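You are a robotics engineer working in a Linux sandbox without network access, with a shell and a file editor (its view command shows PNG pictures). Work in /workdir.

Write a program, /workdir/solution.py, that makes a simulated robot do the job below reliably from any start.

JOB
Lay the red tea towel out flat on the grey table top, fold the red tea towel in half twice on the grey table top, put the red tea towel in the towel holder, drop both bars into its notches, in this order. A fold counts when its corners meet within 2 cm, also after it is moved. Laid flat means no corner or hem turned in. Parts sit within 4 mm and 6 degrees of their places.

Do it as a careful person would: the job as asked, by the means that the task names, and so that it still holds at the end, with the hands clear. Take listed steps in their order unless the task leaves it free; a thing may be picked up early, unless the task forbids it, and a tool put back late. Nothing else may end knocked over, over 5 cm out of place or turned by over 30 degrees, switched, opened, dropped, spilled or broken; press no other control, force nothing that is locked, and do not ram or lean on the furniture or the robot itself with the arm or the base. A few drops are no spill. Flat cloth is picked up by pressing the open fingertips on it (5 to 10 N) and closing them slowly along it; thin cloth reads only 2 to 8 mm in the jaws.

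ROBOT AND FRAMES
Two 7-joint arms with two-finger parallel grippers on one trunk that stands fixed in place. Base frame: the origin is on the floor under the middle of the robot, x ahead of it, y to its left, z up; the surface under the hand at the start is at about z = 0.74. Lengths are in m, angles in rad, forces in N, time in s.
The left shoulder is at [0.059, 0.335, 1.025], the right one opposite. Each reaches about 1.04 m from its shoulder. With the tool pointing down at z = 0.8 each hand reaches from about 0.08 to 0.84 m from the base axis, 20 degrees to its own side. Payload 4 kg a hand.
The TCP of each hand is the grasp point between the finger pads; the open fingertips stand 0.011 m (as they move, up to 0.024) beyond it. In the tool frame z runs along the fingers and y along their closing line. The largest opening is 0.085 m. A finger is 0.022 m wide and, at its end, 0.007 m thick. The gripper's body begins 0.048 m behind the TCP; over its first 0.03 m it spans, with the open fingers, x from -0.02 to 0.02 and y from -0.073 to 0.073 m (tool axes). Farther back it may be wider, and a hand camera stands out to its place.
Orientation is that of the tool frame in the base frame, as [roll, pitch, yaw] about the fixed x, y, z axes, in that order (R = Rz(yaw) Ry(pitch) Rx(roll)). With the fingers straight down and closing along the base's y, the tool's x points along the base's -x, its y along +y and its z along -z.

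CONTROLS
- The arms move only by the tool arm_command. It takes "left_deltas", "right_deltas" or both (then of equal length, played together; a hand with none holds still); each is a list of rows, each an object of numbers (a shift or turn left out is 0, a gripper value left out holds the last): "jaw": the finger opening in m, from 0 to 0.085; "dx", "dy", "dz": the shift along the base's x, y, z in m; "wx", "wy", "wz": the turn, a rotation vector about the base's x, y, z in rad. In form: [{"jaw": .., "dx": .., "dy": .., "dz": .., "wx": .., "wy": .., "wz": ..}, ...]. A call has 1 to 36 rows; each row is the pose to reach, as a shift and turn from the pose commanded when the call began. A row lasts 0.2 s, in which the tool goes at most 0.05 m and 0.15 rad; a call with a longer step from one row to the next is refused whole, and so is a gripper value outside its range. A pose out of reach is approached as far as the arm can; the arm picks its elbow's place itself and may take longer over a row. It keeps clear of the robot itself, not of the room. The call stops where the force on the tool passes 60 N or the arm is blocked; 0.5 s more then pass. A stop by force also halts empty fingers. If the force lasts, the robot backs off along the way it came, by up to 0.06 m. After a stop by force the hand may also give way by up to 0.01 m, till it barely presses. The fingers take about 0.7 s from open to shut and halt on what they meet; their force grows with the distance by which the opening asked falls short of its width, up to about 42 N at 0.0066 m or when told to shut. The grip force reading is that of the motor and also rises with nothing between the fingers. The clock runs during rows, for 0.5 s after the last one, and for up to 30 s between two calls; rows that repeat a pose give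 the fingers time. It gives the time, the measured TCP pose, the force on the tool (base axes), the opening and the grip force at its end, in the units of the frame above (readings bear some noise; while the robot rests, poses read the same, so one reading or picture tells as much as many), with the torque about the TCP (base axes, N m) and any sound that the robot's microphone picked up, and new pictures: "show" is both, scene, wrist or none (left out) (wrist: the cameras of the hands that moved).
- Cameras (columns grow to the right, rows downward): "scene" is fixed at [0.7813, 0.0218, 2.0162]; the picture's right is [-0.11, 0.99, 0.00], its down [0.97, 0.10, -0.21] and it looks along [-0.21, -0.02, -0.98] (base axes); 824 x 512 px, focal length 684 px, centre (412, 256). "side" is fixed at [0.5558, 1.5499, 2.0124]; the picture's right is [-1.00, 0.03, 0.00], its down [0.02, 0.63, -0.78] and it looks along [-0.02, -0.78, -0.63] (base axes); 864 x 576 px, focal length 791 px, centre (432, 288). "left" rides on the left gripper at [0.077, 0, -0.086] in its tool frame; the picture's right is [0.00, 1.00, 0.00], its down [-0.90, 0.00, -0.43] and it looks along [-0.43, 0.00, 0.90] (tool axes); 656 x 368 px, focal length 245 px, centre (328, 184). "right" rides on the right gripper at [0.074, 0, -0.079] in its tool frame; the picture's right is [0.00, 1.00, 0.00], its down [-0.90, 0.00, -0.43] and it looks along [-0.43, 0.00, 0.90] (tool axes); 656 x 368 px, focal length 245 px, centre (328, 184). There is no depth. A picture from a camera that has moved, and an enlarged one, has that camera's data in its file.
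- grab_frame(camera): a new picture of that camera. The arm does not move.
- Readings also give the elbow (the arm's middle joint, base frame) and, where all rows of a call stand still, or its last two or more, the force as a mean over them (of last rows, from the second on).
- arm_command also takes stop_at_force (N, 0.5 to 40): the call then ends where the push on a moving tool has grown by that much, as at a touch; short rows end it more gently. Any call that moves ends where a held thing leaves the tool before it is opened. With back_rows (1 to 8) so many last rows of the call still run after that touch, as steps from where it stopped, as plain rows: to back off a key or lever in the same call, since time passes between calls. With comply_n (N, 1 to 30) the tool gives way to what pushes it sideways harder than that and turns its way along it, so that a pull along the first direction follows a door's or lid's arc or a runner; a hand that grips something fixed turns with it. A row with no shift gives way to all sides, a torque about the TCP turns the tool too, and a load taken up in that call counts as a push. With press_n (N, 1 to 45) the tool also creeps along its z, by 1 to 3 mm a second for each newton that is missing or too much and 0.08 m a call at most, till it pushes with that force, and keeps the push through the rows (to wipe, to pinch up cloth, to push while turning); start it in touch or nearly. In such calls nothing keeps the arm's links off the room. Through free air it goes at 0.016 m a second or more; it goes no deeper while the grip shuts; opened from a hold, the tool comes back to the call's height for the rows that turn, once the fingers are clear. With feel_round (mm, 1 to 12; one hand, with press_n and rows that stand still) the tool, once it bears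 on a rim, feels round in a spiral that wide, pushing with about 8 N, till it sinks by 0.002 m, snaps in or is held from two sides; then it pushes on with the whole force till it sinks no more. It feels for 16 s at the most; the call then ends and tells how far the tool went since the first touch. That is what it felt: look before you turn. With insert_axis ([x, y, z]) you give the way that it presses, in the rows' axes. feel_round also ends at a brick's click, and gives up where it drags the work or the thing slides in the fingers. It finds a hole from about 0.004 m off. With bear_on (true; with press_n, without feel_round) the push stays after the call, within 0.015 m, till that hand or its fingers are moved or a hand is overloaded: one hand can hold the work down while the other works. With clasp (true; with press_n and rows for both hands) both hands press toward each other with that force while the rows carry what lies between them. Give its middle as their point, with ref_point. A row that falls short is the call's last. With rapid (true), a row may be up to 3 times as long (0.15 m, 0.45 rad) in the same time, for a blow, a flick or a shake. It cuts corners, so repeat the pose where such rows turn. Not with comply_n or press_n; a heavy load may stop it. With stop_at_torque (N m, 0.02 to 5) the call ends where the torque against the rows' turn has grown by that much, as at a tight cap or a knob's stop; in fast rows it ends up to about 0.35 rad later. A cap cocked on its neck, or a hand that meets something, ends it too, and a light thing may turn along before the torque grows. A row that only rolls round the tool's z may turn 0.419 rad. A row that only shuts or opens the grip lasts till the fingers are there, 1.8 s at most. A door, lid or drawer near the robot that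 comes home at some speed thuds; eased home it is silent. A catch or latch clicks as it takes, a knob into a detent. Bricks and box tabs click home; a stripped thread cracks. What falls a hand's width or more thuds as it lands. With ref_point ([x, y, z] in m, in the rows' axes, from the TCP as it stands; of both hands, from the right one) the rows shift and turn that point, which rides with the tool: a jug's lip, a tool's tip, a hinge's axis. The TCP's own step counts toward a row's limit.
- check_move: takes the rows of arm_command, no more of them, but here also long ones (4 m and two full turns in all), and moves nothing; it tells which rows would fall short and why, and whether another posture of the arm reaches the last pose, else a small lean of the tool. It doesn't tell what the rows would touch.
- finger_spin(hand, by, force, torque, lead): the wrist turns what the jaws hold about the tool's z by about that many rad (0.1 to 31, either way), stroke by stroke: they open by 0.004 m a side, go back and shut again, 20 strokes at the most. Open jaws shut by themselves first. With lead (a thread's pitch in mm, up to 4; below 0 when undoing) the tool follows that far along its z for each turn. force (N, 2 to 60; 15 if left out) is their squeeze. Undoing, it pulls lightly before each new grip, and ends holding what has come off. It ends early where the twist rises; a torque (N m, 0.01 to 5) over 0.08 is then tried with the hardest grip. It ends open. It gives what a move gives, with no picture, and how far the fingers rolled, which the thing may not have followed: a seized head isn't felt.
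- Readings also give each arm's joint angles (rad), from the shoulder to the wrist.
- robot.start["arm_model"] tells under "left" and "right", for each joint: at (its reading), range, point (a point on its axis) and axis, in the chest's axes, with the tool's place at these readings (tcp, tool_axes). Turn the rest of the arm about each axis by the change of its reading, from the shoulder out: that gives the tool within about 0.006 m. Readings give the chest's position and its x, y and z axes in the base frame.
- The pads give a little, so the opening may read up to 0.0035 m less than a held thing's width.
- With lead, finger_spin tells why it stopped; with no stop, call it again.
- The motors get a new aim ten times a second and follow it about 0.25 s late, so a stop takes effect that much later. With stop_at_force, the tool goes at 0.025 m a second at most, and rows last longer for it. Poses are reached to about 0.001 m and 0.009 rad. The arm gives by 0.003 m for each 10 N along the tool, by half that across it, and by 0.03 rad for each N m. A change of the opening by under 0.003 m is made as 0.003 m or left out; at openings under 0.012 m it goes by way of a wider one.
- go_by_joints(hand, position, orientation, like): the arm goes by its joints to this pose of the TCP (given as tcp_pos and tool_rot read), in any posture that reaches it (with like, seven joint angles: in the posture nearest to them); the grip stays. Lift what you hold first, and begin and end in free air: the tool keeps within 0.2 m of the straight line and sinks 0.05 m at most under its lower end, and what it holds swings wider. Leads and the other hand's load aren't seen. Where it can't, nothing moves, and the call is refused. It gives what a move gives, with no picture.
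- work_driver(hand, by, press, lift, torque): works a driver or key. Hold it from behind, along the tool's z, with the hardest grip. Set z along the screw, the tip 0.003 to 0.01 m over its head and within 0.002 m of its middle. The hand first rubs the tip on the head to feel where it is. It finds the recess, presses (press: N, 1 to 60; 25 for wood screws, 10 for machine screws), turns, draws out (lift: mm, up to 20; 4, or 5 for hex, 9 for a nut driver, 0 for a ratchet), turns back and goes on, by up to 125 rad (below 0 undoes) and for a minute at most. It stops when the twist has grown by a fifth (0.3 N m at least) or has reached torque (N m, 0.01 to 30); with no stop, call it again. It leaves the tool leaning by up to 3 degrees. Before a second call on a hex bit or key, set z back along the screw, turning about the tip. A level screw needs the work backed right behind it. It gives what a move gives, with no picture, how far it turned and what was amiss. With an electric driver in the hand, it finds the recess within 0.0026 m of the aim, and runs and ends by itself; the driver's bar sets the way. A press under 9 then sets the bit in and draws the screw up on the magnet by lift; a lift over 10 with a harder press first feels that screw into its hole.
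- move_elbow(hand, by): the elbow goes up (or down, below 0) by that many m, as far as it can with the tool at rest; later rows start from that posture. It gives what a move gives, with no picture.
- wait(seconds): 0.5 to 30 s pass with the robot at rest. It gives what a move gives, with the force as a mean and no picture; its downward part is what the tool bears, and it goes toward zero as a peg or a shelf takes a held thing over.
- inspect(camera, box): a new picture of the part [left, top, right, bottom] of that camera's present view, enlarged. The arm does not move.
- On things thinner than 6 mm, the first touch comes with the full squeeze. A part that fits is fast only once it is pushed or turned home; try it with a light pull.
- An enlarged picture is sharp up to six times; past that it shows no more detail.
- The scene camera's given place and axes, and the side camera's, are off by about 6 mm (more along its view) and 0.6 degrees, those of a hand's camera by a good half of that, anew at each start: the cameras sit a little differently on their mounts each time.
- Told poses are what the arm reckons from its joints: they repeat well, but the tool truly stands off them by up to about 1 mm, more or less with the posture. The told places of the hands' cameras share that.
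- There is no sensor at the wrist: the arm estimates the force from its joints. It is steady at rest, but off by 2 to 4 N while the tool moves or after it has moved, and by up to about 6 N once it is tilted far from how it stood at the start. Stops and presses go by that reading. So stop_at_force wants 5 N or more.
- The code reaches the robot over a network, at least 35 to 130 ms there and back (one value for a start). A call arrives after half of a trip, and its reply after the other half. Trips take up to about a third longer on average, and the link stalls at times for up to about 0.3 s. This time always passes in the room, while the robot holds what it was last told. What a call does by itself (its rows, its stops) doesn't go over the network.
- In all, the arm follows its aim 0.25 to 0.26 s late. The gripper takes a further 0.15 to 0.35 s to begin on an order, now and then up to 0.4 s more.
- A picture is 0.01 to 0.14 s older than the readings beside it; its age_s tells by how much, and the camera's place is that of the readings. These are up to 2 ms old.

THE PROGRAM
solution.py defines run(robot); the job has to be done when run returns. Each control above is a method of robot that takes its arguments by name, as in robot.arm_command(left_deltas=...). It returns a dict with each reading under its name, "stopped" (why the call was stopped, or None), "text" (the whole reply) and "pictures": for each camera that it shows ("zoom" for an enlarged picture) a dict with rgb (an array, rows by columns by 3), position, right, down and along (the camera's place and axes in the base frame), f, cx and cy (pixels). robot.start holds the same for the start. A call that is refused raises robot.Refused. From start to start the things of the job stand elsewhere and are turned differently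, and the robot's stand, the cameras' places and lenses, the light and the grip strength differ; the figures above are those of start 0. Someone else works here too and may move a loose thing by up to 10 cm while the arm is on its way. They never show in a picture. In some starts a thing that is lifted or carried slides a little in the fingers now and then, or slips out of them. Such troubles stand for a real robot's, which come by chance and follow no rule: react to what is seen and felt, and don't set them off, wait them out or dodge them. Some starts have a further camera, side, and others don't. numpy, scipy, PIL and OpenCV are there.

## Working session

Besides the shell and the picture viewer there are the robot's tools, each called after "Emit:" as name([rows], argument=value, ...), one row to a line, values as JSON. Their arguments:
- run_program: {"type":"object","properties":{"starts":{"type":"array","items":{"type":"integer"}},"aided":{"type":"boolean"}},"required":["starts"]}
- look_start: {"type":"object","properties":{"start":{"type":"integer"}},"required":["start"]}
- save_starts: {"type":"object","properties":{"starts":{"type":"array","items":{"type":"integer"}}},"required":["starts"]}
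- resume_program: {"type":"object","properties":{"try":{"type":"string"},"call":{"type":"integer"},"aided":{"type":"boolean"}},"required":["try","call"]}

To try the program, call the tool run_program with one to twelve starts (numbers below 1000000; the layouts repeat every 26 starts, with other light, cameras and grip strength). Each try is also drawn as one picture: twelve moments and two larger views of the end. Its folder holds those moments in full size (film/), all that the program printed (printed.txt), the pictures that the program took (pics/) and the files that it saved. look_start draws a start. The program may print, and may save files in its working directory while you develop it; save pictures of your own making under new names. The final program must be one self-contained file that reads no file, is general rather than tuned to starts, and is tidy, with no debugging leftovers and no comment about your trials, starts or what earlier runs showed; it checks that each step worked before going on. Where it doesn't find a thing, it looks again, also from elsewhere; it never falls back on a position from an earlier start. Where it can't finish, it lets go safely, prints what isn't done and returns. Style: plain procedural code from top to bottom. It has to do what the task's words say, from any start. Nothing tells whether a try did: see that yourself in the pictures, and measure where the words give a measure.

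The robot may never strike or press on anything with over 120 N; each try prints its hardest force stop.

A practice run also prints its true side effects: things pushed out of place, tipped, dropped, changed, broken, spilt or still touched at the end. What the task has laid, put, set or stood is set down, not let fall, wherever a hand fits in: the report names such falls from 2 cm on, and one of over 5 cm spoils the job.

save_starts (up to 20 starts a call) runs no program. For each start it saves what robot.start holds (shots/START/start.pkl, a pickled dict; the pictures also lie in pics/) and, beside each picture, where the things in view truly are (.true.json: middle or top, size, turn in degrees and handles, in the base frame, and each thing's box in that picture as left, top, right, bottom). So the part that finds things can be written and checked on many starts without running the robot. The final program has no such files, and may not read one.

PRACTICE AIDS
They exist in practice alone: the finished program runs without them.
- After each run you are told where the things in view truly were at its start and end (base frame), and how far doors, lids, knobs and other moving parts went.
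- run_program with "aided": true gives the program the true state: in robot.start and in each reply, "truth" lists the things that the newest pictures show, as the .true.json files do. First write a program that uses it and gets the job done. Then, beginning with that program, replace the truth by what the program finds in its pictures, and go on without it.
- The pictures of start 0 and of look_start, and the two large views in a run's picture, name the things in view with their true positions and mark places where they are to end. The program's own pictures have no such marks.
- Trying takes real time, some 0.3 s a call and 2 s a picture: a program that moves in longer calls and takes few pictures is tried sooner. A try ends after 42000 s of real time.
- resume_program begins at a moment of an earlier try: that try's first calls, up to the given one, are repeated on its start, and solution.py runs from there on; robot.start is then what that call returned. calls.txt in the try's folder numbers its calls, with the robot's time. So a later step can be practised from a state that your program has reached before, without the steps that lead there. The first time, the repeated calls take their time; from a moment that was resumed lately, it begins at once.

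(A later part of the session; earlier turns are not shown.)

```bash
cd /workdir; cat find.py; cat fold.py
```

```text
# ---------------------------------------------------------------- finding the table, the holder and the bars

def ramp(values, zero, one):
    return np.clip((values - zero) / (one - zero), 0.0, 1.0)


def looks_like(rgb, shown):
    """How much each place looks like the table, the holder's pale wood and a bar's dark wood, from 0 to 1."""
    red, yellow, light = tints(rgb, shown)
    return {"table": ramp(np.hypot(red, yellow), 0.13, 0.07) * ramp(np.abs(light), 0.7, 0.45),
            "holder": ramp(yellow, 0.08, 0.42) * ramp(red, 0.8, 0.6),
            "bar": ramp(red, 0.1, 0.3) * ramp(red, 0.95, 0.75) * ramp(light, -0.05, -0.3) * ramp(yellow - 0.5 * red, 0.25, 0.15)}


def table_edge(pics, low, high, axis, sign):
    """Where between low and high the grey top begins (sign 1) or ends (sign -1) along x (axis 0) or y (axis 1); None if not seen."""
    cell, steps, seen = 0.002, 0.0, 0.0
    for pic in pics:
        rgb, shown = from_above(pic, low, high, 0.0, cell)
        if shown.sum() > 500:
            rgb = cv2.blur(rgb, (7, 1) if axis == 0 else (1, 7))
            grey, plain = looks_like(rgb, shown)["table"] > 0.3, tints(rgb, shown)[0] < 0.4
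            tone, grey, plain, shown = (np.moveaxis(a, axis, 0)[::-sign] for a in (np.log(rgb + 6.0), grey, plain, shown))
            shown = ndimage.binary_erosion(shown[:-4] & shown[4:], np.ones((1, 9)))
            change = np.minimum(np.linalg.norm(tone[4:] - tone[:-4], axis=2), 0.15)
            steps, seen = steps + (change * (shown & grey[:-4] & plain[4:])).sum(1), seen + shown.sum(1)
    rows = np.arange(low[axis], high[axis], cell)[::-sign][2:-2]
    step = steps / np.maximum(seen, 100) * np.ones(len(rows))
    sharp = np.flatnonzero(step > max(0.05, 0.7 * step.max()))
    return float(np.mean(rows[sharp[sharp < sharp[0] + 5]])) if len(sharp) else None


def best_match(pic, kind, low, high, height, shape, ring, angles):
    """Candidates (score, x, y, angle), the best first, for a filled rectangle of that kind with a clear ring round it."""
    cell = 0.004
    rgb, shown = from_above(pic, low, high, height, cell)
    likeness = looks_like(cv2.GaussianBlur(rgb, (0, 0), 0.5), shown)[kind].astype(np.float32)
    field = np.where(shown, likeness - 0.5, 0.0).astype(np.float32)
    reach = np.arange(-(k := int(norm(shape) / 2 / cell) + 8), k + 1) * cell
    x, y = np.meshgrid(reach, reach, indexing="ij")
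    scores = []
    for angle in angles:
        out = np.maximum(np.abs(x * math.cos(angle) + y * math.sin(angle)) - shape[0] / 2, np.abs(y * math.cos(angle) - x * math.sin(angle)) - shape[1] / 2)
        inside, outside = (out < 0) & (out > -0.012), (out > 0.004) & (out < 0.004 + ring)
        scores.append(cv2.filter2D(field, -1, (inside / inside.sum() - outside / outside.sum()).astype(np.float32), borderType=cv2.BORDER_CONSTANT))
    score, turned = np.max(scores, 0), np.argmax(scores, 0)
    peaks = np.argwhere((score == ndimage.maximum_filter(score, 7)) & (score > 0.3))
    return sorted(((score[i, j], low[0] + i * cell, low[1] + j * cell, angles[turned[i, j]]) for i, j in peaks), reverse=True)


def placed(pose, points):
    """Points given in a thing's own axes, in the base frame."""
    return pose[:2] + np.outer(points[:, 0], along(pose[2])) + np.outer(points[:, 1], across(along(pose[2])))


def fit_edges(pic, kind, pose, model):
    """Refines a pose (x, y, angle, height of the foot) by edge points (u, v, top, bottom, outward u, outward v); None if they don't fit."""
    pose, model, eye = np.array(pose, float), np.array(model, float), np.array(pic["position"])
    rgb, shown = from_above(pic, pose[:2] - 0.3, pose[:2] + 0.3, 0.0, 0.004)
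    for reach in (0.021, 0.006, 0.003):
        steps = np.arange(-reach - 0.003, reach + 0.0031, 0.00025)
        points, normals = placed(pose, model), placed(np.r_[0.0, 0.0, pose[2]], model[:, 4:])
        z = TOP + np.where(np.sum((eye[:2] - points) * normals, 1) < 0, model[:, 2], model[:, 3])
        xy = points[:, None] + steps[:, None] * normals[:, None]
        colours, free = sample(pic, np.dstack([xy, np.broadcast_to(z[:, None] + pose[3], xy.shape[:2])]))
        like = looks_like(np.vstack([colours.reshape(-1, 3), rgb[shown]]), np.r_[np.zeros(free.size, bool), np.ones(shown.sum(), bool)])
        like = like[kind][:free.size].reshape(free.shape)
        slope = np.abs(ndimage.gaussian_filter1d(colours[..., 0] - colours[..., 2], 3, axis=1, order=1, mode="nearest"))
        edge = (slope / (np.median(slope.max(1)) + 1e-6))[:, 12:-12] * ramp(like[:, :-24] - like[:, 24:], 0.1, 0.4)
        edge *= free[:, :-24] & free[:, 24:]
        good = edge.max(1) > 0.35
        if min(np.sum(good & (model[:, 4:] @ side > 0.5)) for side in ((1, 0), (-1, 0), (0, 1), (0, -1))) < 3:
            return None
        rays = ((points + steps[12:-12][edge.argmax(1)][:, None] * normals - eye[:2]) / (eye[2] - z - pose[3])[:, None])[good]

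        def misfit(p):
            return np.sum((eye[:2] + rays * (eye[2] - z[good] - p[3])[:, None] - placed(p, model[good])) * normals[good], 1)

        fit = optimize.least_squares(misfit, pose, loss="soft_l1" if reach > 0.01 else "cauchy", f_scale=0.0006)
        pose = fit.x
    S["fit"] = (kind, int(good.sum()), len(good), round(float(np.median(np.abs(fit.fun))), 5))
    return pose if np.median(np.abs(fit.fun)) < 0.0012 and good.mean() > 0.35 else None


def rough_holder(pic, low, high):
    """The holder's pose (x, y, angle of its short sides, 0), or None."""
    found = best_match(pic, "holder", low, high, RIM, HOLDER, 0.016, np.radians(np.arange(-45, 46, 3)))
    return np.r_[found[0][1:], 0.0] if found else None


def exact_holder(pic, pose):
    clear = [v for v in np.linspace(-0.156, 0.156, 53) if abs(abs(v) - NOTCH_AT - 0.003) > 0.032]
    model = [(s * HOLDER[0] / 2, v, RIM, 0.0, s, 0) for s in (-1, 1) for v in clear]
    model += [(u, s * HOLDER[1] / 2, RIM, 0.0, 0, s) for s in (-1, 1) for u in np.linspace(-0.11, 0.11, 25)]
    return fit_edges(pic, "holder", pose, model)


def rough_bars(pic, low, high):
    """The poses (x, y, angle, height of the foot) of the bars that the picture shows, the plainest first."""
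    found, bars = [], []
    for foot in (0.0, 0.02, NOTCH_FLOOR - 0.004, 0.055):
        matches = best_match(pic, "bar", low, high, foot + CAP / 2, (BAR, SHAFT), 0.008, np.radians(np.arange(-88, 91, 2)))
        found += [(*match, foot) for match in matches]
    for score, *pose in sorted(found, reverse=True):
        if score > 0.42 and all(abs((pose[:2] - b[:2]) @ across(along(b[2]))) > 0.025 or abs(wrap(pose[2] - b[2], math.pi)) > 0.4 for b in bars):
            bars.append(np.array(pose))
    return bars[:2]


def exact_bar(pic, pose):
    model = [(u, s * SHAFT / 2, (CAP + SHAFT) / 2, (CAP - SHAFT) / 2, 0, s) for s in (-1, 1) for u in np.linspace(-0.105, 0.105, 12)]
    model += [(s * BAR / 2, v, CAP - 0.001, 0.001, s, 0) for s in (-1, 1) for v in np.linspace(-0.007, 0.007, 10)]
    return fit_edges(pic, "bar", pose, model)
# ---------------------------------------------------------------- folding

def pinch_ridge(spots, closing, gap, base=0.0):
    """Presses both fingertips of each hand on the cloth and shuts them evenly, so that a ridge rises at its spot."""
    goals = {}
    for hand, xy in spots.items():
        yaw = pick_yaw(hand, at(xy, 0.0), closing, near=side_yaw(hand))
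        lean = level_lean(hand, xy, yaw)
        if lean is None:
            raise Retry("the towel is out of reach")
        low = 0.008 - finger_short(gap) + 0.011 * math.sin(norm(lean))
        goals[hand] = [{"tip": at(xy, base + height), "yaw": yaw, "lean": lean, "jaw": gap} for height in (0.06, 0.02, low)]
    move(goals, speed=0.18)
    play({h: [{**S[h], "jaw": gap * k} for k in [1.0] * 6 + list(np.linspace(1, 0, 8)[1:]) + [0.0]] for h in spots}, press_n=8)
    st("shut")


def strip_y():
    """Where along y the doubled towel is laid: as near the robot's middle as the table, the holder and the bars allow."""
    return np.clip(-0.1, S["table"]["right"] + LONG / 2 + 0.03, S["table"]["left"] - LONG / 2 - 0.04)


def first_fold(box):
    """Lifts the flat towel by its long middle line, so that it hangs doubled, and draws it in over the table's edge."""
    middle, way, table = box["middle"], box["way"], S["table"]
    for inset, gap in ((0.016, 0.034), (0.022, 0.04), (0.016, 0.03)):
        pinch_ridge({h: middle + SIDE[h] * way * (box["length"] / 2 - inset) for h in HANDS}, across(way), gap)
        if lifts(HANDS):
            break
    else:
        raise Retry("the towel's middle cannot be pinched")
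    span, y = norm(S["left"]["tip"] - S["right"]["tip"]), strip_y()
    move({h: {**goal, "yaw": side_yaw(h)} for h, goal in pair(middle[0], 0.21, span - 0.006, y).items()}, speed=0.15); st("hang")
    check_hold(*HANDS)
    draw_in(span - 0.003, SHORT / 2, table["front"] + SHORT / 2 - 0.01, 0.01, y)
    let_go(jaw=0.014)


def corner_near(view, guess, u, v):
    """The corner of the outline near guess whose two edges face along u and v."""
    if view is not None:
        inside = guess - 0.045 * u - 0.025 * v
        inside = inside + u * (edge_from(view, inside, u, 0.008) - 0.022)
        corner = inside + 0.022 * u + v * edge_from(view, inside, v, 0.01)
        if norm(corner - guess) < 0.03:
            return corner
    raise Retry("the towel is not where it was")


def corners_of(box):
    """The outline's corners: those behind along the box's way, then those ahead, each with the one on its left first."""
    sides = [(end * box["way"], side * across(box["way"])) for end in (-1, 1) for side in (1, -1)]
    return np.array([corner_near(box["view"], box["middle"] + (u * box["length"] + v * box["breadth"]) / 2, u, v) for u, v in sides])


def take_end(corner, way):
    """Pinches the right end of the first fold with the right hand; gives how far from the fold's edge it holds."""
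    out, yaw = -across(way), heading(way) + math.pi
    for depth in (0.024, 0.03, 0.036):
        pic = look({"right": {**over("right", corner + END_INSET * way, yaw, 0.24, 0.2), "jaw": 0.06}, "left": park("left", corner[1] + LONG / 2)})["right"]
        view = cloth_view([pic], corner - 0.13, corner + 0.13, 0.006)
        log("corner", corner, corner_near(view, corner, -way, out)); show("fold", view, pics=[pic])
        corner = corner_near(view, corner, -way, out)
        pinch({"right": (corner + END_INSET * way, -out, depth, yaw)})
        if lifts(["right"]):
            return depth
    raise Retry("the doubled towel is not firmly held")


def take_flap(way, hem_length):
    """Swings the held end over like a door, so that its loose corners hang free, and takes those by their faces with the left hand."""
    out, start = -across(way), S["right"]["tip"][:2]
    legs = [{"tip": at(start + ahead * way - back * out, height), "yaw": heading(way) + math.pi - angle, "lean": lean * way} for ahead, back, height, angle, lean in SWING]
    sag = 0.285 + 0.455 * (reach_lean("right", legs[-1]["tip"], legs[-1]["lean"]) @ way)
    corner = legs[-1]["tip"] + np.r_[hem_length * math.sin(sag) * way - 0.008 * out, -hem_length * math.cos(sag)]
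    hem, inward, fingers = (np.r_[-math.sin(a) * way, math.cos(a)] for a in (sag - 0.12, sag - 0.12 + math.pi / 2, 0.5 + math.pi / 2))
    grip = {"yaw": heading(way) + 0.35, "lean": (0.5 - math.pi / 2) * way, "jaw": 0.085}
    move({"right": legs[:3]}, speed=0.15)
    middle = corner + 0.08 * hem + 0.012 * np.r_[out, 0.0]
    move({"right": legs[3:], "left": [{}, {**grip, "tip": middle - 0.1 * fingers}]}, speed=0.15, hold=1); krel("flap", corner); snaps("flap")
    for depth in (0.03, 0.042):
        check_hold("right")
        move({"left": [{"tip": middle + depth * inward - 0.075 * fingers, "jaw": 0.085}, {"tip": middle + depth * inward}]}, speed=0.12, hold=1); krel("in", corner); snaps("in")
        move({"left": [{"jaw": 0.03}, {}, {"tip": corner + P["off"] * hem + depth * inward}]}, speed=0.08); krel("down", corner)
        move({"left": [{"jaw": 0.0}, {}]}); krel("K", corner); st("K"); snaps("K")
        if width("left") > FIRM:
            return depth
    raise Retry("the hanging corners are not firmly held")


def held_depth(pic, planned):
    """How far the hem lies behind the left hand's fingertips, as the right hand's camera sees it."""
    x, z = np.meshgrid(np.arange(0.014, 0.032, 0.001), np.arange(0.0, 0.06, 0.0005))
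    axes, rgb = tool_pose("left")[1], np.asarray(pic["rgb"], np.float32)
    tinted = {**pic, "rgb": np.dstack(tints(rgb, np.ones(rgb.shape[:2], bool)))}
    tint, shown = sample(tinted, tip_of("left") + x[..., None] * axes[:, 0] - z[..., None] * axes[:, 2])
    red, yellow, light = np.moveaxis(tint, -1, 0)
    bare = ndimage.binary_opening((red < np.where(light < -0.9, 0.4, 0.1)) | (yellow > 0.6 * red + 0.06), np.ones((4, 1))) & shown
    depths = z[bare.argmax(0), 0][bare.any(0) & (bare.argmax(0) > 12)]
    log("depths", depths, (tc()[2:] - tip_of("left")) @ axes if "truth" in S else "")
    return float(np.median(depths)) + 0.002 if len(depths) > 6 else planned


def second_fold(strip):
    """Carries the right end of the doubled towel over in both hands and lays it on the left end; gives the middle of the stack."""
    way, out = strip["way"], -across(strip["way"])
    near_right, far_right, near_left, far_left = corners_of(strip)
    pinched = take_end(far_right, way)
    breadth = (far_right - near_right) @ out
    depth = take_flap(way, breadth - pinched + 0.005)

    def goals(short, heights, tilt, roll=0.0):
        right = at(far_left - (pinched - 0.002) * out - (END_INSET + short) * way, heights[0])
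        left = at(near_left + (0.02 + P["off"] - 0.012 * math.cos(roll)) * out - (depth + short) * way, heights[1])
        return {"right": {"tip": right, "yaw": heading(way), "lean": reach_lean("right", right, min(0.3, 2 * short) * way, way if short > 0.1 else None)},
                "left": {"tip": left, "yaw": heading(way) + math.pi / 2 + roll, "lean": 0.17 * out - tilt * way}}

    move(together(goals(0.2, (0.2, 0.19), 0.7, -1.4), goals(0.31, (0.15, 0.14), 0.55, -P["down"])), speed=0.15, hold=1); st("curl"); kin()
    check_hold(*HANDS)
    pics = look(together(goals(0.22, (0.18, 0.18), 0.55, -P["down"] / 2), goals(0.13, (0.145, 0.16), 0.55))); st("level"); kin()
    check_hold(*HANDS)
    view = cloth_view([pics["left"]], near_left - [0.06, 0.08], np.minimum(near_left + [0.13, 0.06], [2.0, S["table"]["left"]]), 0.008)
    shift = corner_near(view, near_left, way, -out) - near_left
    show("level", view, marks=[near_left, near_left + shift], pics=list(pics.values())); keep("levelr", pics["right"]["rgb"])
    near_left, far_left, depth = near_left + shift, far_left + shift, held_depth(pics["right"], depth)
    log("shift", shift, near_left, "depth", depth)
    move(together(*(goals(short - P["over"], heights, tilt) for short, heights, tilt in LANDING)), speed=0.1); st("landed"); kin()
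    check_hold(*HANDS)
    left, right, ahead, aside = S["left"]["tip"], S["right"]["tip"], np.r_[way, 0.0], np.r_[out, 0.0]
    move({"left": [{}, {}, {"jaw": 0.022, "tip": left + 0.006 * UP}, {}, {}, {}, {"tip": left + 0.04 * ahead + 0.012 * UP}, {"tip": at(left + 0.06 * ahead, 0.1)}, park("left", near_left[1] - 0.1)],
          "right": [{"jaw": 0.012, "tip": right + 0.002 * aside + 0.001 * UP}, {}, {}, {}, {}, {}, {"tip": at(right + 0.002 * aside, 0.05)}, {"tip": at(right - 0.03 * ahead, 0.12)}]})
    st("free")
    return (near_left + far_left) / 2 - way * strip["length"] / 4


def see_stack(hand, middle, way, base=0.0):
    """Looks at the twice folded towel from above; gives the rectangle that fits it."""
    for _ in range(4):
        pic = look({hand: {**over(hand, middle, math.pi + wrap(heading(way) - math.pi / 2, math.pi), 0.32, 0.2), "jaw": 0.085}})[hand]
        view = cloth_view([pic], middle - 0.3, middle + 0.3, base + 0.008)
        if view is None:
            break
        show("stack", view, pics=[pic]); log("gaps", gaps())
        if view["free"].all() and norm(view["middle"] - middle) < 0.04:
            return outline_box(view, way)
        middle = view["middle"]
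    raise Retry("the folded towel is not seen whole")


def check_shape(box, length, breadth, slack, what):
    """Makes sure that the outline is a rectangle of about that size, as it is only when the layers lie on each other."""
    sides(box, length, breadth, what)
    if max(abs(box["length"] - length), abs(box["breadth"] - breadth), box["short"] - 0.003, box["spill"] - 0.002) > slack:
        raise Retry("the corners of the %s do not meet" % what)


def trail(hold, course, end, down):
    """Points (xy, course) on which to lead the towel, like a trailer, until it lies straight along down behind end."""
    axle, path = hold - 0.17 * along(course), []
    while not path or (end - hold) @ along(down) > 0.0025 and len(path) < 250:
        wish = down - math.atan((axle - end) @ across(along(down)) / 0.18)
        hold = hold + 0.005 * along(course + np.clip(3 * wrap(wish - course), -0.6, 0.6))
        course += wrap(heading(hold - axle) - course)
        axle = hold - 0.17 * along(course)
        path.append((hold, course))
    return path[::-6][::-1]


def into_holder(box):
    """Takes the folded towel by the middle of its second fold and leads it over the holder's side wall, its open end trailing."""
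    way, holder = box["way"], S["holder"]
    down = holder[2] - math.pi / 2
    edge = box["middle"] + way * edge_from(box["view"], box["middle"], way, 0.015)
    if not pinch({"right": (edge, -way, 0.027, heading(way) + 1.5 * math.pi)}):
        raise Retry("the folded towel is not firmly held")
    jw("right", "carry")
    end = holder[:2] + along(down) * (box["length"] / 2 - 0.02)
    goals = []
    for i, (xy, course) in enumerate(trail(S["right"]["tip"][:2], heading(way), end, down)):
        height = min(0.03 * (i + 1.5), np.interp(norm(end - xy), [0.0, 0.03, 0.12, 0.2], [0.024, 0.035, 0.065, 0.07]))
        goals.append({"tip": at(xy, height), "yaw": course + 1.5 * math.pi, "lean": (0.0, 0.0)})
    for part in (goals[:2], goals[2:]):
        if part:
            move({"right": part}, speed=0.12); st("carry"); log("gaps", gaps())
        check_hold("right")
    let_go(["right"], jaw=0.03)


def check_in_holder(length, breadth):
    """Makes sure that the towel lies inside the holder's walls, folded as it was."""
    holder = S["holder"]
    box = see_stack("right", holder[:2], along(holder[2] - math.pi / 2), 0.008); st("in")
    own = (box["view"]["outline"] - holder[:2]) @ np.array([along(holder[2]), across(along(holder[2]))]).T
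    if np.any(np.abs(own) > HOLDER / 2 - 0.008):
        raise Retry("the towel does not lie inside the holder")
    check_shape(box, length, breadth, P["slack3"], "towel in the holder")


def fetch_back():
    """Lifts the towel out of the holder or off its wall, if it lies there, and puts it on the free part of the table."""
    for _ in range(4):
        holder, _ = see_holder()
        pic = look({"right": over("right", holder[:2] + [0.0, 0.1], math.pi, 0.44, 0.22)})["right"]
        view = cloth_view([pic], holder[:2] - 0.3, holder[:2] + [0.3, 0.55], 0.015)
        show("fetch", view)
        if view is None:
            return
        cells = np.argwhere(view["mask"][::4, ::4]) * 4
        points, depth = cells * view["cell"] + view["low"], ndimage.distance_transform_edt(view["mask"])[tuple(cells.T)] * view["cell"]
        beyond = np.max(np.abs((points - holder[:2]) @ np.array([along(holder[2]), across(along(holder[2]))]).T) - HOLDER / 2, axis=1)
        if beyond.min() > 0.0:
            return
        best = np.argmax(np.minimum(depth, 0.03) + np.minimum(np.abs(beyond), 0.06))
        move({"left": park("left", S["table"]["middle"])})
        pinch_ridge({"right": points[best]}, [0.0, 1.0], 0.05, 0.016 if beyond[best] < 0 else 0.006)
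        if holds("right"):
            move({"right": {"tip": at(points[best], 0.55)}}, speed=0.15)
        put_down()
```

```bash
cd /workdir; cat cloth.py
```

```text
# ---------------------------------------------------------------- handling cloth

def finger_short(jaw):
    """How far the open fingertips stay behind the place of the shut ones."""
    return 0.013 * (jaw / 0.085) ** 2.3


def level_lean(hand, xy, yaw, most=0.5):
    """A lean about the closing line that reaches xy, so that both fingertips meet the table together."""
    return reach_lean(hand, at(xy, 0.0), way=along(yaw), most=most)


def side_yaw(hand):
    """The yaw at which the hand's camera stands toward the other hand."""
    return math.pi - SIDE[hand] * math.pi / 2


def zone_view(pics, height=0.002):
    table = S["table"]
    return cloth_view(pics, np.array([table["near"] - 0.03, table["middle"] - 0.42]), np.array([table["far"], table["left"] + 0.03]), height)


def survey_pictures(x=None):
    """Looks at the free part of the table with both hands' cameras."""
    table = S["table"]
    x = table["front"] + 0.13 if x is None else x
    return list(look({h: {**over(h, np.array([x, table["middle"] + SIDE[h] * 0.16]), side_yaw(h), 0.47), "jaw": 0.085} for h in HANDS}).values())


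def survey():
    pics = survey_pictures()
    view = zone_view(pics)
    show("survey", view, find_tips(view) if view else (), pics=pics); st("survey")
    if view is None:
        raise Retry("the towel is not seen")
    return {**view, "pics": pics}


def close_look(aims):
    """Looks closely at a tip with each hand, (tip, yaw) for each, and gives the tips as seen from there."""
    pics = look({h: {**over(h, t["point"] + 0.02 * t["inward"], yaw, 0.225, 0.24), "jaw": 0.07} for h, (t, yaw) in aims.items()})
    found = {}
    for hand, (tip, _) in aims.items():
        view = cloth_view([pics[hand]], tip["point"] - 0.14, tip["point"] + 0.14)
        tips = find_tips(view) if view else []
        show("close" + hand[0], view, tips, pics=[pics[hand]])
        tips = [t for t in tips if norm(t["point"] - tip["point"]) < 0.035 and t["inward"] @ tip["inward"] > 0.5]
        if tips:
            found[hand] = min(tips, key=lambda t: norm(t["point"] - tip["point"]))
        elif view is not None and np.min(np.linalg.norm(view["outline"][view["free"]] - tip["point"], axis=1), initial=1.0) < 0.012:
            found[hand] = tip
        else:
            raise Retry("the towel is not where it was")
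    return found


def find_mount(pics, xy):
    """The shift and turn of a hand's camera at which its pictures of the spread towel round xy agree best."""
    x, y = np.meshgrid(*(np.arange(c - 0.18, c + 0.18, 0.003) for c in xy), indexing="ij")
    grid = np.stack([x, y, np.full_like(x, TOP + 0.002)], -1)
    doubt, fix = np.array([0.004, 0.004, 0.012, 0.006, 0.006, 0.006]), np.zeros(6)

    def misfit(fix, blur, shown=None):
        rgb, seen = map(np.array, zip(*(sample(remounted(pic, fix * doubt), grid) for pic in pics)))
        shown = ndimage.binary_erosion(seen, np.ones((1, 4 * blur + 1, 4 * blur + 1))) if shown is None else shown
        red = ndimage.gaussian_filter(np.log((rgb[..., 0] + 6) / (rgb[..., 1] + 6)), (0, blur, blur))
        return (red - (red * shown).sum(0) / np.maximum(shown.sum(0), 1))[shown], shown

    for blur in (4, 4, 4, 3, 3, 2, 2, 1, 1, 1, 1):
        error, shown = misfit(fix, blur)
        slopes = np.array([(misfit(fix + 0.1 * step, blur, shown)[0] - error) / 0.1 for step in np.eye(6)])
        weighted = slopes / (error.var() + error ** 2) / (60 * blur ** 2)
        fix = fix - np.linalg.solve(weighted @ slopes.T + np.eye(6), weighted @ error + fix)
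    log("mount", (fix * doubt).round(4).tolist(), float(error.std()))
    return fix * doubt if np.abs(fix).max() < 4 else np.zeros(6)


def calibrate(view):
    """Finds how the hands' cameras sit on their mounts, from pictures of the spread towel at several yaws and heights."""
    spots = {h: view["middle"] + [0.0, SIDE[h] * 0.16] for h in HANDS}
    shots = [look({h: over(h, spots[h], side_yaw(h) + SIDE[h] * by, height, 0.2) for h in HANDS})
             for by, height in ((0.0, 0.26), (math.pi / 2, 0.3), (math.pi, 0.26), (math.pi, 0.44), (math.pi / 2, 0.44))]
    pickle.dump((shots, view["pics"], spots), open("calib.pkl", "wb"))
    S["mount"] = {h: find_mount([shot[h] for shot in shots] + [pic], spots[h]) for h, pic in zip(HANDS, view["pics"])}
    S["calibrated"] = True


def edge_from(view, origin, way, band=0.03):
    """How far the outline lies from origin along way."""
    line = view["outline"] - origin
    far = line @ way
    far = far[(np.abs(line @ across(way)) < band) & (far > 0)]
    return float(np.median(far)) if len(far) else 0.0


def outline_box(view, way):
    """The rectangle that fits the outline, its length about along way, and how far the outline falls short of it or spills over it."""
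    angle = math.radians(cv2.minAreaRect(view["outline"].astype(np.float32))[2])
    way, middle = along(heading(way) + wrap(angle - heading(way), math.pi / 2)), view["middle"]
    for _ in range(3):
        ahead, behind = (edge_from(view, middle, s * way, 0.06) for s in (1, -1))
        length, middle = ahead + behind, middle + way * (ahead - behind) / 2
        cuts = [middle + s * way * 0.33 * length for s in (1, -1)]
        sides = np.array([[edge_from(view, cut, s * across(way), 0.12 * length) for s in (1, -1)] for cut in cuts])
        cuts = [cut + across(way) * (left - right) / 2 for cut, (left, right) in zip(cuts, sides)]
        middle, way, breadth = np.mean(cuts, 0), unit(cuts[0] - cuts[1]), sides.sum() / 2
    own = (view["outline"] - middle) @ np.array([way, across(way)]).T
    out = np.max(np.abs(own) - [length / 2, breadth / 2], axis=1)
    blunt = [np.min(np.linalg.norm(own - [u * length / 2, v * breadth / 2], axis=1)) for u in (-1, 1) for v in (-1, 1)]
    box = {"view": view, "middle": middle, "way": way, "length": length, "breadth": breadth, "short": max(-out.min(), 0.7 * max(blunt)), "spill": out.max(),
           "blunt": max(blunt)}
    log("box", middle, round(math.degrees(heading(way)), 1), *(round(float(box[k]), 4) for k in ("length", "breadth", "short", "spill")), np.array(blunt), np.ptp(own, axis=0), "free", float(view["free"].mean()))
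    return box


def measure(view, height):
    """Looks at both ends of the spread towel from close above; gives the rectangle that fits it."""
    box = outline_box(view, [0.0, 1.0])
    by = heading(box["way"]) - math.pi / 2
    pics = look({h: over(h, box["middle"] + SIDE[h] * box["way"] * 0.2, side_yaw(h) + by, 0.27, 0.2) for h in HANDS})
    pics = view["pics"] + list(pics.values())
    view = zone_view(pics, height)
    if view is None:
        raise Retry("the towel is not where it was")
    show("measure", view, pics=pics); log("gaps", gaps())
    return outline_box(view, box["way"])


def shut(jobs):
    """Presses the open fingers down and shuts them while the inner one stays. A job is (inward, gap)."""
    parts = [1.0] * 5 + list(np.linspace(1, 0, 8)[1:]) + [0.0]
    play({h: [{**S[h], "jaw": gap * k, "tip": S[h]["tip"] + np.r_[inward * gap * (1 - k) / 2, 0.0]} for k in parts] for h, (inward, gap) in jobs.items()}, press_n=7)
    st("shut")
    return all(width(hand) > FIRM for hand in jobs)


def pinch(jobs, aside=0.0):
    """Takes the cloth's edge, the outer finger starting just off it. A job is (edge, inward, depth, yaw)."""
    goals, grips = {}, {}
    for hand, (edge, inward, depth, yaw) in jobs.items():
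        gap = depth + 0.012
        closing = across(along(yaw)) * np.sign(across(along(yaw)) @ inward)
        xy = edge + inward * depth - closing * gap / 2
        lean = reach_lean(hand, at(xy, 0.0), (0.0, aside), along(yaw), 0.75)
        lean = reach_lean(hand, at(xy, 0.0)) if lean is None else lean
        if lean is None:
            raise Retry("the towel is out of reach")
        low = 0.007 - finger_short(gap) + 0.011 * math.sin(norm(lean))
        goals[hand] = [{"tip": at(xy, 0.06), "yaw": yaw, "lean": lean, "jaw": gap}, {"tip": at(xy, 0.018)}, {"tip": at(xy, low)}]
        grips[hand] = (closing, gap)
    move(goals, speed=0.18)
    return shut(grips)


def lifts(hands):
    """Lifts what the hands have pinched a little; if one has no firm hold, they set it down again and let go."""
    spots = {h: S[h]["tip"] for h in hands}
    if all(width(hand) > FIRM for hand in hands):
        try:
            move({h: {"tip": at(spots[h], 0.075)} for h in hands}, speed=0.13, hold=1)
        except Retry as why:
            log("   lift:", str(why)[:70], [width(h) for h in hands])
        if all(holds(hand) for hand in hands):
            return True
        move({h: {"tip": at(spots[h], 0.012)} for h in hands}, speed=0.13)
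    log("weak")
    let_go(hands)
    return False


def check_hold(*hands):
    for hand in hands:
        if not holds(hand):
            raise Retry("the %s hand is empty" % hand)


def let_go(hands=HANDS, jaw=0.04):
    """Opens the hands where they are and lifts them clear."""
    move({h: [{"jaw": jaw}, {}, {}, {}, {"tip": at(S[h]["tip"], max(0.1, S[h]["tip"][2] - TOP))}] for h in hands})


def put_down():
    """Draws whatever cloth still hangs from the hands well onto the table, and lets go."""
    hands = [h for h in HANDS if holds(h) and S[h]["tip"][2] > TOP + 0.05]
    if len(hands) == 1:
        hand, table = hands[0], S["table"]
        move({OTHER[hand]: [{"jaw": 0.04}, {"tip": S[OTHER[hand]]["tip"] + [0.0, -SIDE[hand] * 0.1, 0.08]}, park(OTHER[hand], table["middle"])]})
        move({hand: [{"tip": at([table["front"] + x, table["middle"]], z), "lean": (0.0, 0.0)} for x, z in ((0.1, 0.55), (0.2, 0.2), (0.3, 0.04))]})
    elif hands:
        shift = at([S["table"]["front"] + 0.25, S["table"]["middle"]], 0.04) - (S["left"]["tip"] + S["right"]["tip"]) / 2
        move({h: [{"tip": S[h]["tip"] + shift * [0.5, 1.0, 0.0]}, {"tip": S[h]["tip"] + shift}] for h in HANDS})
    let_go()


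def recover():
    """Puts down what is held; arms that have got into an awkward posture first go back to the one they began in."""
    for _ in range(2):
        try:
            put_down()
            if all(abs(joints_of(hand)[2]) < 1.3 for hand in HANDS):
                return
        except Retry as why:
            log("   recover:", str(why)[:70])
        go_home()


def pull_taut(most):
    """Draws the hands apart along y until the cloth pulls; gives the span."""
    span = abs(S["left"]["tip"][1] - S["right"]["tip"][1])
    if most > span:
        move({h: {"tip": S[h]["tip"] + [0.0, SIDE[h] * (most - span) / 2, 0.0]} for h in HANDS}, speed=0.025, stop_at_force=5)
    check_hold(*HANDS)
    return norm(tip_of("left") - tip_of("right"))


def pair(x, height, span, y=None, **more):
    """Goals for two hands that hold a line along y."""
    y = S["table"]["middle"] if y is None else y
    return {h: {"tip": at([x, y + SIDE[h] * span / 2], height), **more} for h in HANDS}


def together(*pairs):
    return {h: [p[h] for p in pairs] for h in HANDS}


def tip_yaw(hand, tip):
    """The yaw that pinches a tip so that the cloth will face the other hand at yaw pi, and how far reach turns it aside."""
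    middle = heading(at(tip["point"], 0.0) - SHOULDER[hand]) + math.pi
    for by in sorted(np.arange(-3.1, 3.11, 0.1), key=abs):
        yaw = middle + wrap(heading(tip["inward"]) - SIDE[hand] * math.pi / 2 + by - middle)
        if abs(yaw - middle) < math.pi - 0.25 and level_lean(hand, tip["point"], yaw) is not None:
            return yaw, abs(by)
    return middle, math.pi


def take_tip(hand, tip):
    """Pinches a tip of the towel along its middle line."""
    for depth in (0.04, 0.046, 0.052):
        tip = close_look({hand: (tip, tip_yaw(hand, tip)[0])})[hand]
        pinch({hand: (tip["point"], tip["inward"], depth, tip_yaw(hand, tip)[0])})
        if lifts([hand]):
            return
    raise Retry("a tip of the towel cannot be pinched")


def park(hand, y):
    """The goal where a hand waits while the other one works round y."""
    y = SIDE[hand] * max(SIDE[hand] * y + 0.33, 0.1)
    return {"tip": at([S["table"]["front"] + 0.02, y], 0.25), "lean": (0.0, 0.0), "yaw": math.pi}


def draw_in(span, length, end, low=0.01, y=None):
    """Lets the held cloth hang beyond the table's near edge and draws it in over that edge, until the hands are at x = end."""
    near = S["table"]["near"]
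    legs = [pair(x, z, span, y) for x, z in ((near - 0.04, length + 0.04), (near - 0.04, max(0.08, length - 0.13)), (near + 0.04, 0.065),
                                               (min(near + 0.13, end - 0.03), max(low, 0.028)), (end - 0.01, max(low, 0.016)), (end, low))]
    for leg in legs:
        for hand in HANDS:
            leg[hand]["lean"] = (0.0, 0.0)
    move(together(*legs[:2]), speed=0.2); st("over")
    check_hold(*HANDS)
    move(together(*legs[2:]), speed=0.17)
    check_hold(*HANDS); st("laid")


def take_lowest(holder):
    """Hangs the towel from one hand, draws it in over the table's edge and takes its free end with the other hand."""
    near, middle = S["table"]["near"], S["table"]["middle"]
    taker, side = OTHER[holder], SIDE[holder]
    y = np.clip(0.0, middle - 0.15, middle + 0.15)
    move({holder: [{"tip": at(S[holder]["tip"], 0.2), "lean": (0.0, 0.0)}, {"tip": at([near + 0.12, y], 0.6), "yaw": side_yaw(holder)}],
          taker: park(taker, y)})
    check_hold(holder); st("hang")
    move({holder: [{"tip": at([max(near - 0.07, 0.19), y], height)} for height in (0.6, 0.4)]}, speed=0.2); st("over")
    spot = np.array([near + 0.12, y + side * 0.03])
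    reply = move({holder: [{"tip": at([near + 0.1, y + side * 0.03], 0.3)}, {"tip": at([near + 0.43, y + side * 0.15], 0.3)}, {}],
                  taker: [{}, {"yaw": side_yaw(holder), "jaw": 0.06}, over(taker, spot, side_yaw(holder), 0.307)]}, speed=0.2, show="wrist")
    check_hold(holder); st("strip")
    view = zone_view([reply["pictures"][taker]])
    tips = find_tips(view) if view else []
    show("strip", view, tips, pics=[reply["pictures"][taker]])
    if not tips:
        raise Retry("no free end")
    take_tip(taker, max(tips, key=lambda t: norm(t["point"] - S[holder]["tip"][:2]) + 0.04 * t["clean"]))


def stretch(height, slack, most):
    """Raises both hands with the cloth between them and pulls it taut; gives the span."""
    hang = pair(S["table"]["near"] + 0.08, height, slack, lean=(0.0, 0.0), yaw=math.pi)
    move(hang)
    return pull_taut(most) - 0.007


def lay_diagonal():
    """Lays the towel down doubled along the line between the hands. Gives the hand at which the upper layer's long hem ends."""
    table = S["table"]
    span = stretch(0.33, 0.4, 0.6)
    log("diagonal span", span); st("taut")
    end = max(table["near"] + 0.33, 0.62)
    draw_in(span, 0.29, end, 0.045, table["middle"] + 0.015)
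    if span < 0.5:
        return None
    pics = [grab(hand) for hand in HANDS]
    view = zone_view(pics)
    spots = [np.array([end - x, table["middle"] + 0.015 + y]) for x in (0.06, 0.1) for y in (-0.1, -0.05, 0.0, 0.05, 0.1)]
    twist = sum(weave_match(view, spot, [0.0, 1.0]) for spot in spots) if view else 0j
    show("twist", view, marks=spots, pics=pics); log("twist", twist)
    return "left" if twist.imag < 0 else "right"


def hand_over(hand):
    """Sets one hand's end of the towel down and lifts that hand."""
    move({hand: {"tip": at(S[hand]["tip"][:2] - [0.0, SIDE[hand] * 0.025], 0.014)}}, speed=0.1)
    let_go([hand])


def take_peak(hand):
    """Takes the corner of the upper layer that lies on this hand's side; False if no flat corner is there."""
    held = S[OTHER[hand]]["tip"][:2]
    spot = held + [-0.26, SIDE[hand] * 0.39]
    yaw = side_yaw(OTHER[hand])
    pic = look({hand: {**over(hand, spot, yaw, 0.357), "jaw": 0.07}})[hand]
    view = zone_view([pic])
    tips = find_tips(view) if view else []
    show("peak", view, tips, pics=[pic])
    tips = [t for t in tips if norm(t["point"] - spot) < 0.1 and t["angle"] < 2.0 and t["weave"] > 0.3]
    if tips:
        take_tip(hand, max(tips, key=lambda t: norm(t["point"] - held)))
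    return bool(tips)


def open_out(view, tips):
    """Finds a diagonal by letting the towel hang, goes on from there to a long hem, and lays the towel down from that."""
    def merit(choice):
        hand, tip = choice
        return (0.5 * tip["clean"] + tip["plain"] - tip["bulk"] + 4 * norm(tip["point"] - view["middle"]) + 1.5 * tip["point"][0]
                - 0.7 * tip_yaw(hand, tip)[1] - norm(tip["point"] - SHOULDER[hand][:2]))

    holder, tip = max(((h, t) for h in HANDS for t in tips), key=merit)
    move({OTHER[holder]: park(OTHER[holder], tip["point"][1])})
    take_tip(holder, tip)
    for _ in range(3):
        take_lowest(holder)
        keeper = lay_diagonal()
        holder = keeper or OTHER[holder]
        hand_over(OTHER[holder])
        if keeper and take_peak(OTHER[holder]):
            span = stretch(0.39, 0.38, LONG)
            log("hem span", span); st("taut")
            draw_in(span, SHORT, S["table"]["front"] + SHORT - 0.015, 0.014)
            break
    let_go()


def long_hems(view, tips):
    """The pairs of corners, the left one first, that a straight long hem joins."""
    pairs = []
    for a, b in zip(tips, tips[1:] + tips[:1]):
        a, b = sorted((a, b), key=lambda t: -t["point"][1])
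        way = unit(a["point"] - b["point"])
        hem = np.linspace(a["point"], b["point"], 12)
        straight = all(np.min(np.linalg.norm(view["outline"] - p, axis=1)) < 0.045 for p in hem)
        square = all(1.2 < t["angle"] < 2.05 and t["weave"] > 0.3 for t in (a, b))
        if straight and square and way[1] > 0.75 and LONG - 0.06 < norm(a["point"] - b["point"]) < LONG + 0.025:
            pairs.append((a, b))
    return pairs


def lay_from_hem(ends, deeper):
    """Takes a long hem by its corners, lets the towel hang from it, and draws it in over the table's edge."""
    way = unit(ends[0]["point"] - ends[1]["point"])
    inward = across(way) * np.sign(across(way) @ ends[0]["inward"])
    yaws = {h: side_yaw(h) + heading(way) - math.pi / 2 for h in HANDS}
    tips = close_look({h: (t, yaws[h]) for h, t in zip(HANDS, ends)})
    pinch({h: (t["point"] - SIDE[h] * 0.014 * way, inward, 0.033 + deeper, yaws[h]) for h, t in tips.items()})
    if not lifts(HANDS):
        return False
    span = norm(S["left"]["tip"] - S["right"]["tip"])
    hang = pair(S["table"]["near"] + 0.08, SHORT + 0.04, span - 0.004)
    for hand in HANDS:
        hang[hand].update(yaw=side_yaw(hand), lean=(0.0, 0.0))
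    move(hang)
    check_hold(*HANDS)
    draw_in(span - 0.002, SHORT, S["table"]["front"] + SHORT - 0.02, 0.008)
    if inward[0] > 0:
        move({h: [{"jaw": 0.04, "tip": S[h]["tip"] + [0.018, 0.0, 0.0]}, {}, {}, {}, {"tip": S[h]["tip"] + [0.055, 0.0, 0.0]}] for h in HANDS}, speed=0.08)
    let_go()
    return True


def is_flat(box):
    return box["length"] > LONG - 0.016 and box["breadth"] > SHORT + 0.003 and max(box["short"], box["spill"], box["blunt"]) < 0.0105


def lay_flat():
    """Works on the towel until it lies flat with its long hems along y; gives the rectangle that fits it."""
    lays = misses = 0
    for _ in range(P["tries"]):
        try:
            view = survey()
            spread = view["area"] / (LONG * SHORT)
            log("spread", spread)
            if spread > 0.8 and not S["calibrated"]:
                calibrate(view)
                continue
            if spread > 0.92 and lays >= 2 and is_flat(box := measure(view, 0.002)):
                return box
            tips = find_tips(view)
            hems = long_hems(view, tips)
            log("hems", [(a["point"].round(3).tolist(), b["point"].round(3).tolist()) for a, b in hems])
            if hems and misses < 3 and lays < (5 if spread > 0.8 else 1):
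                laid = lay_from_hem(min(hems, key=lambda e: e[0]["point"][0] + e[1]["point"][0]), 0.004 * misses)
                lays, misses = (lays + 1, 0) if laid else (lays, misses + 1)
            else:
                lays = misses = 0
                open_out(view, tips)
        except Retry as why:
            log("again:", why)
            lays = 0
            recover()
    raise Trouble("the towel does not lie flat")
```

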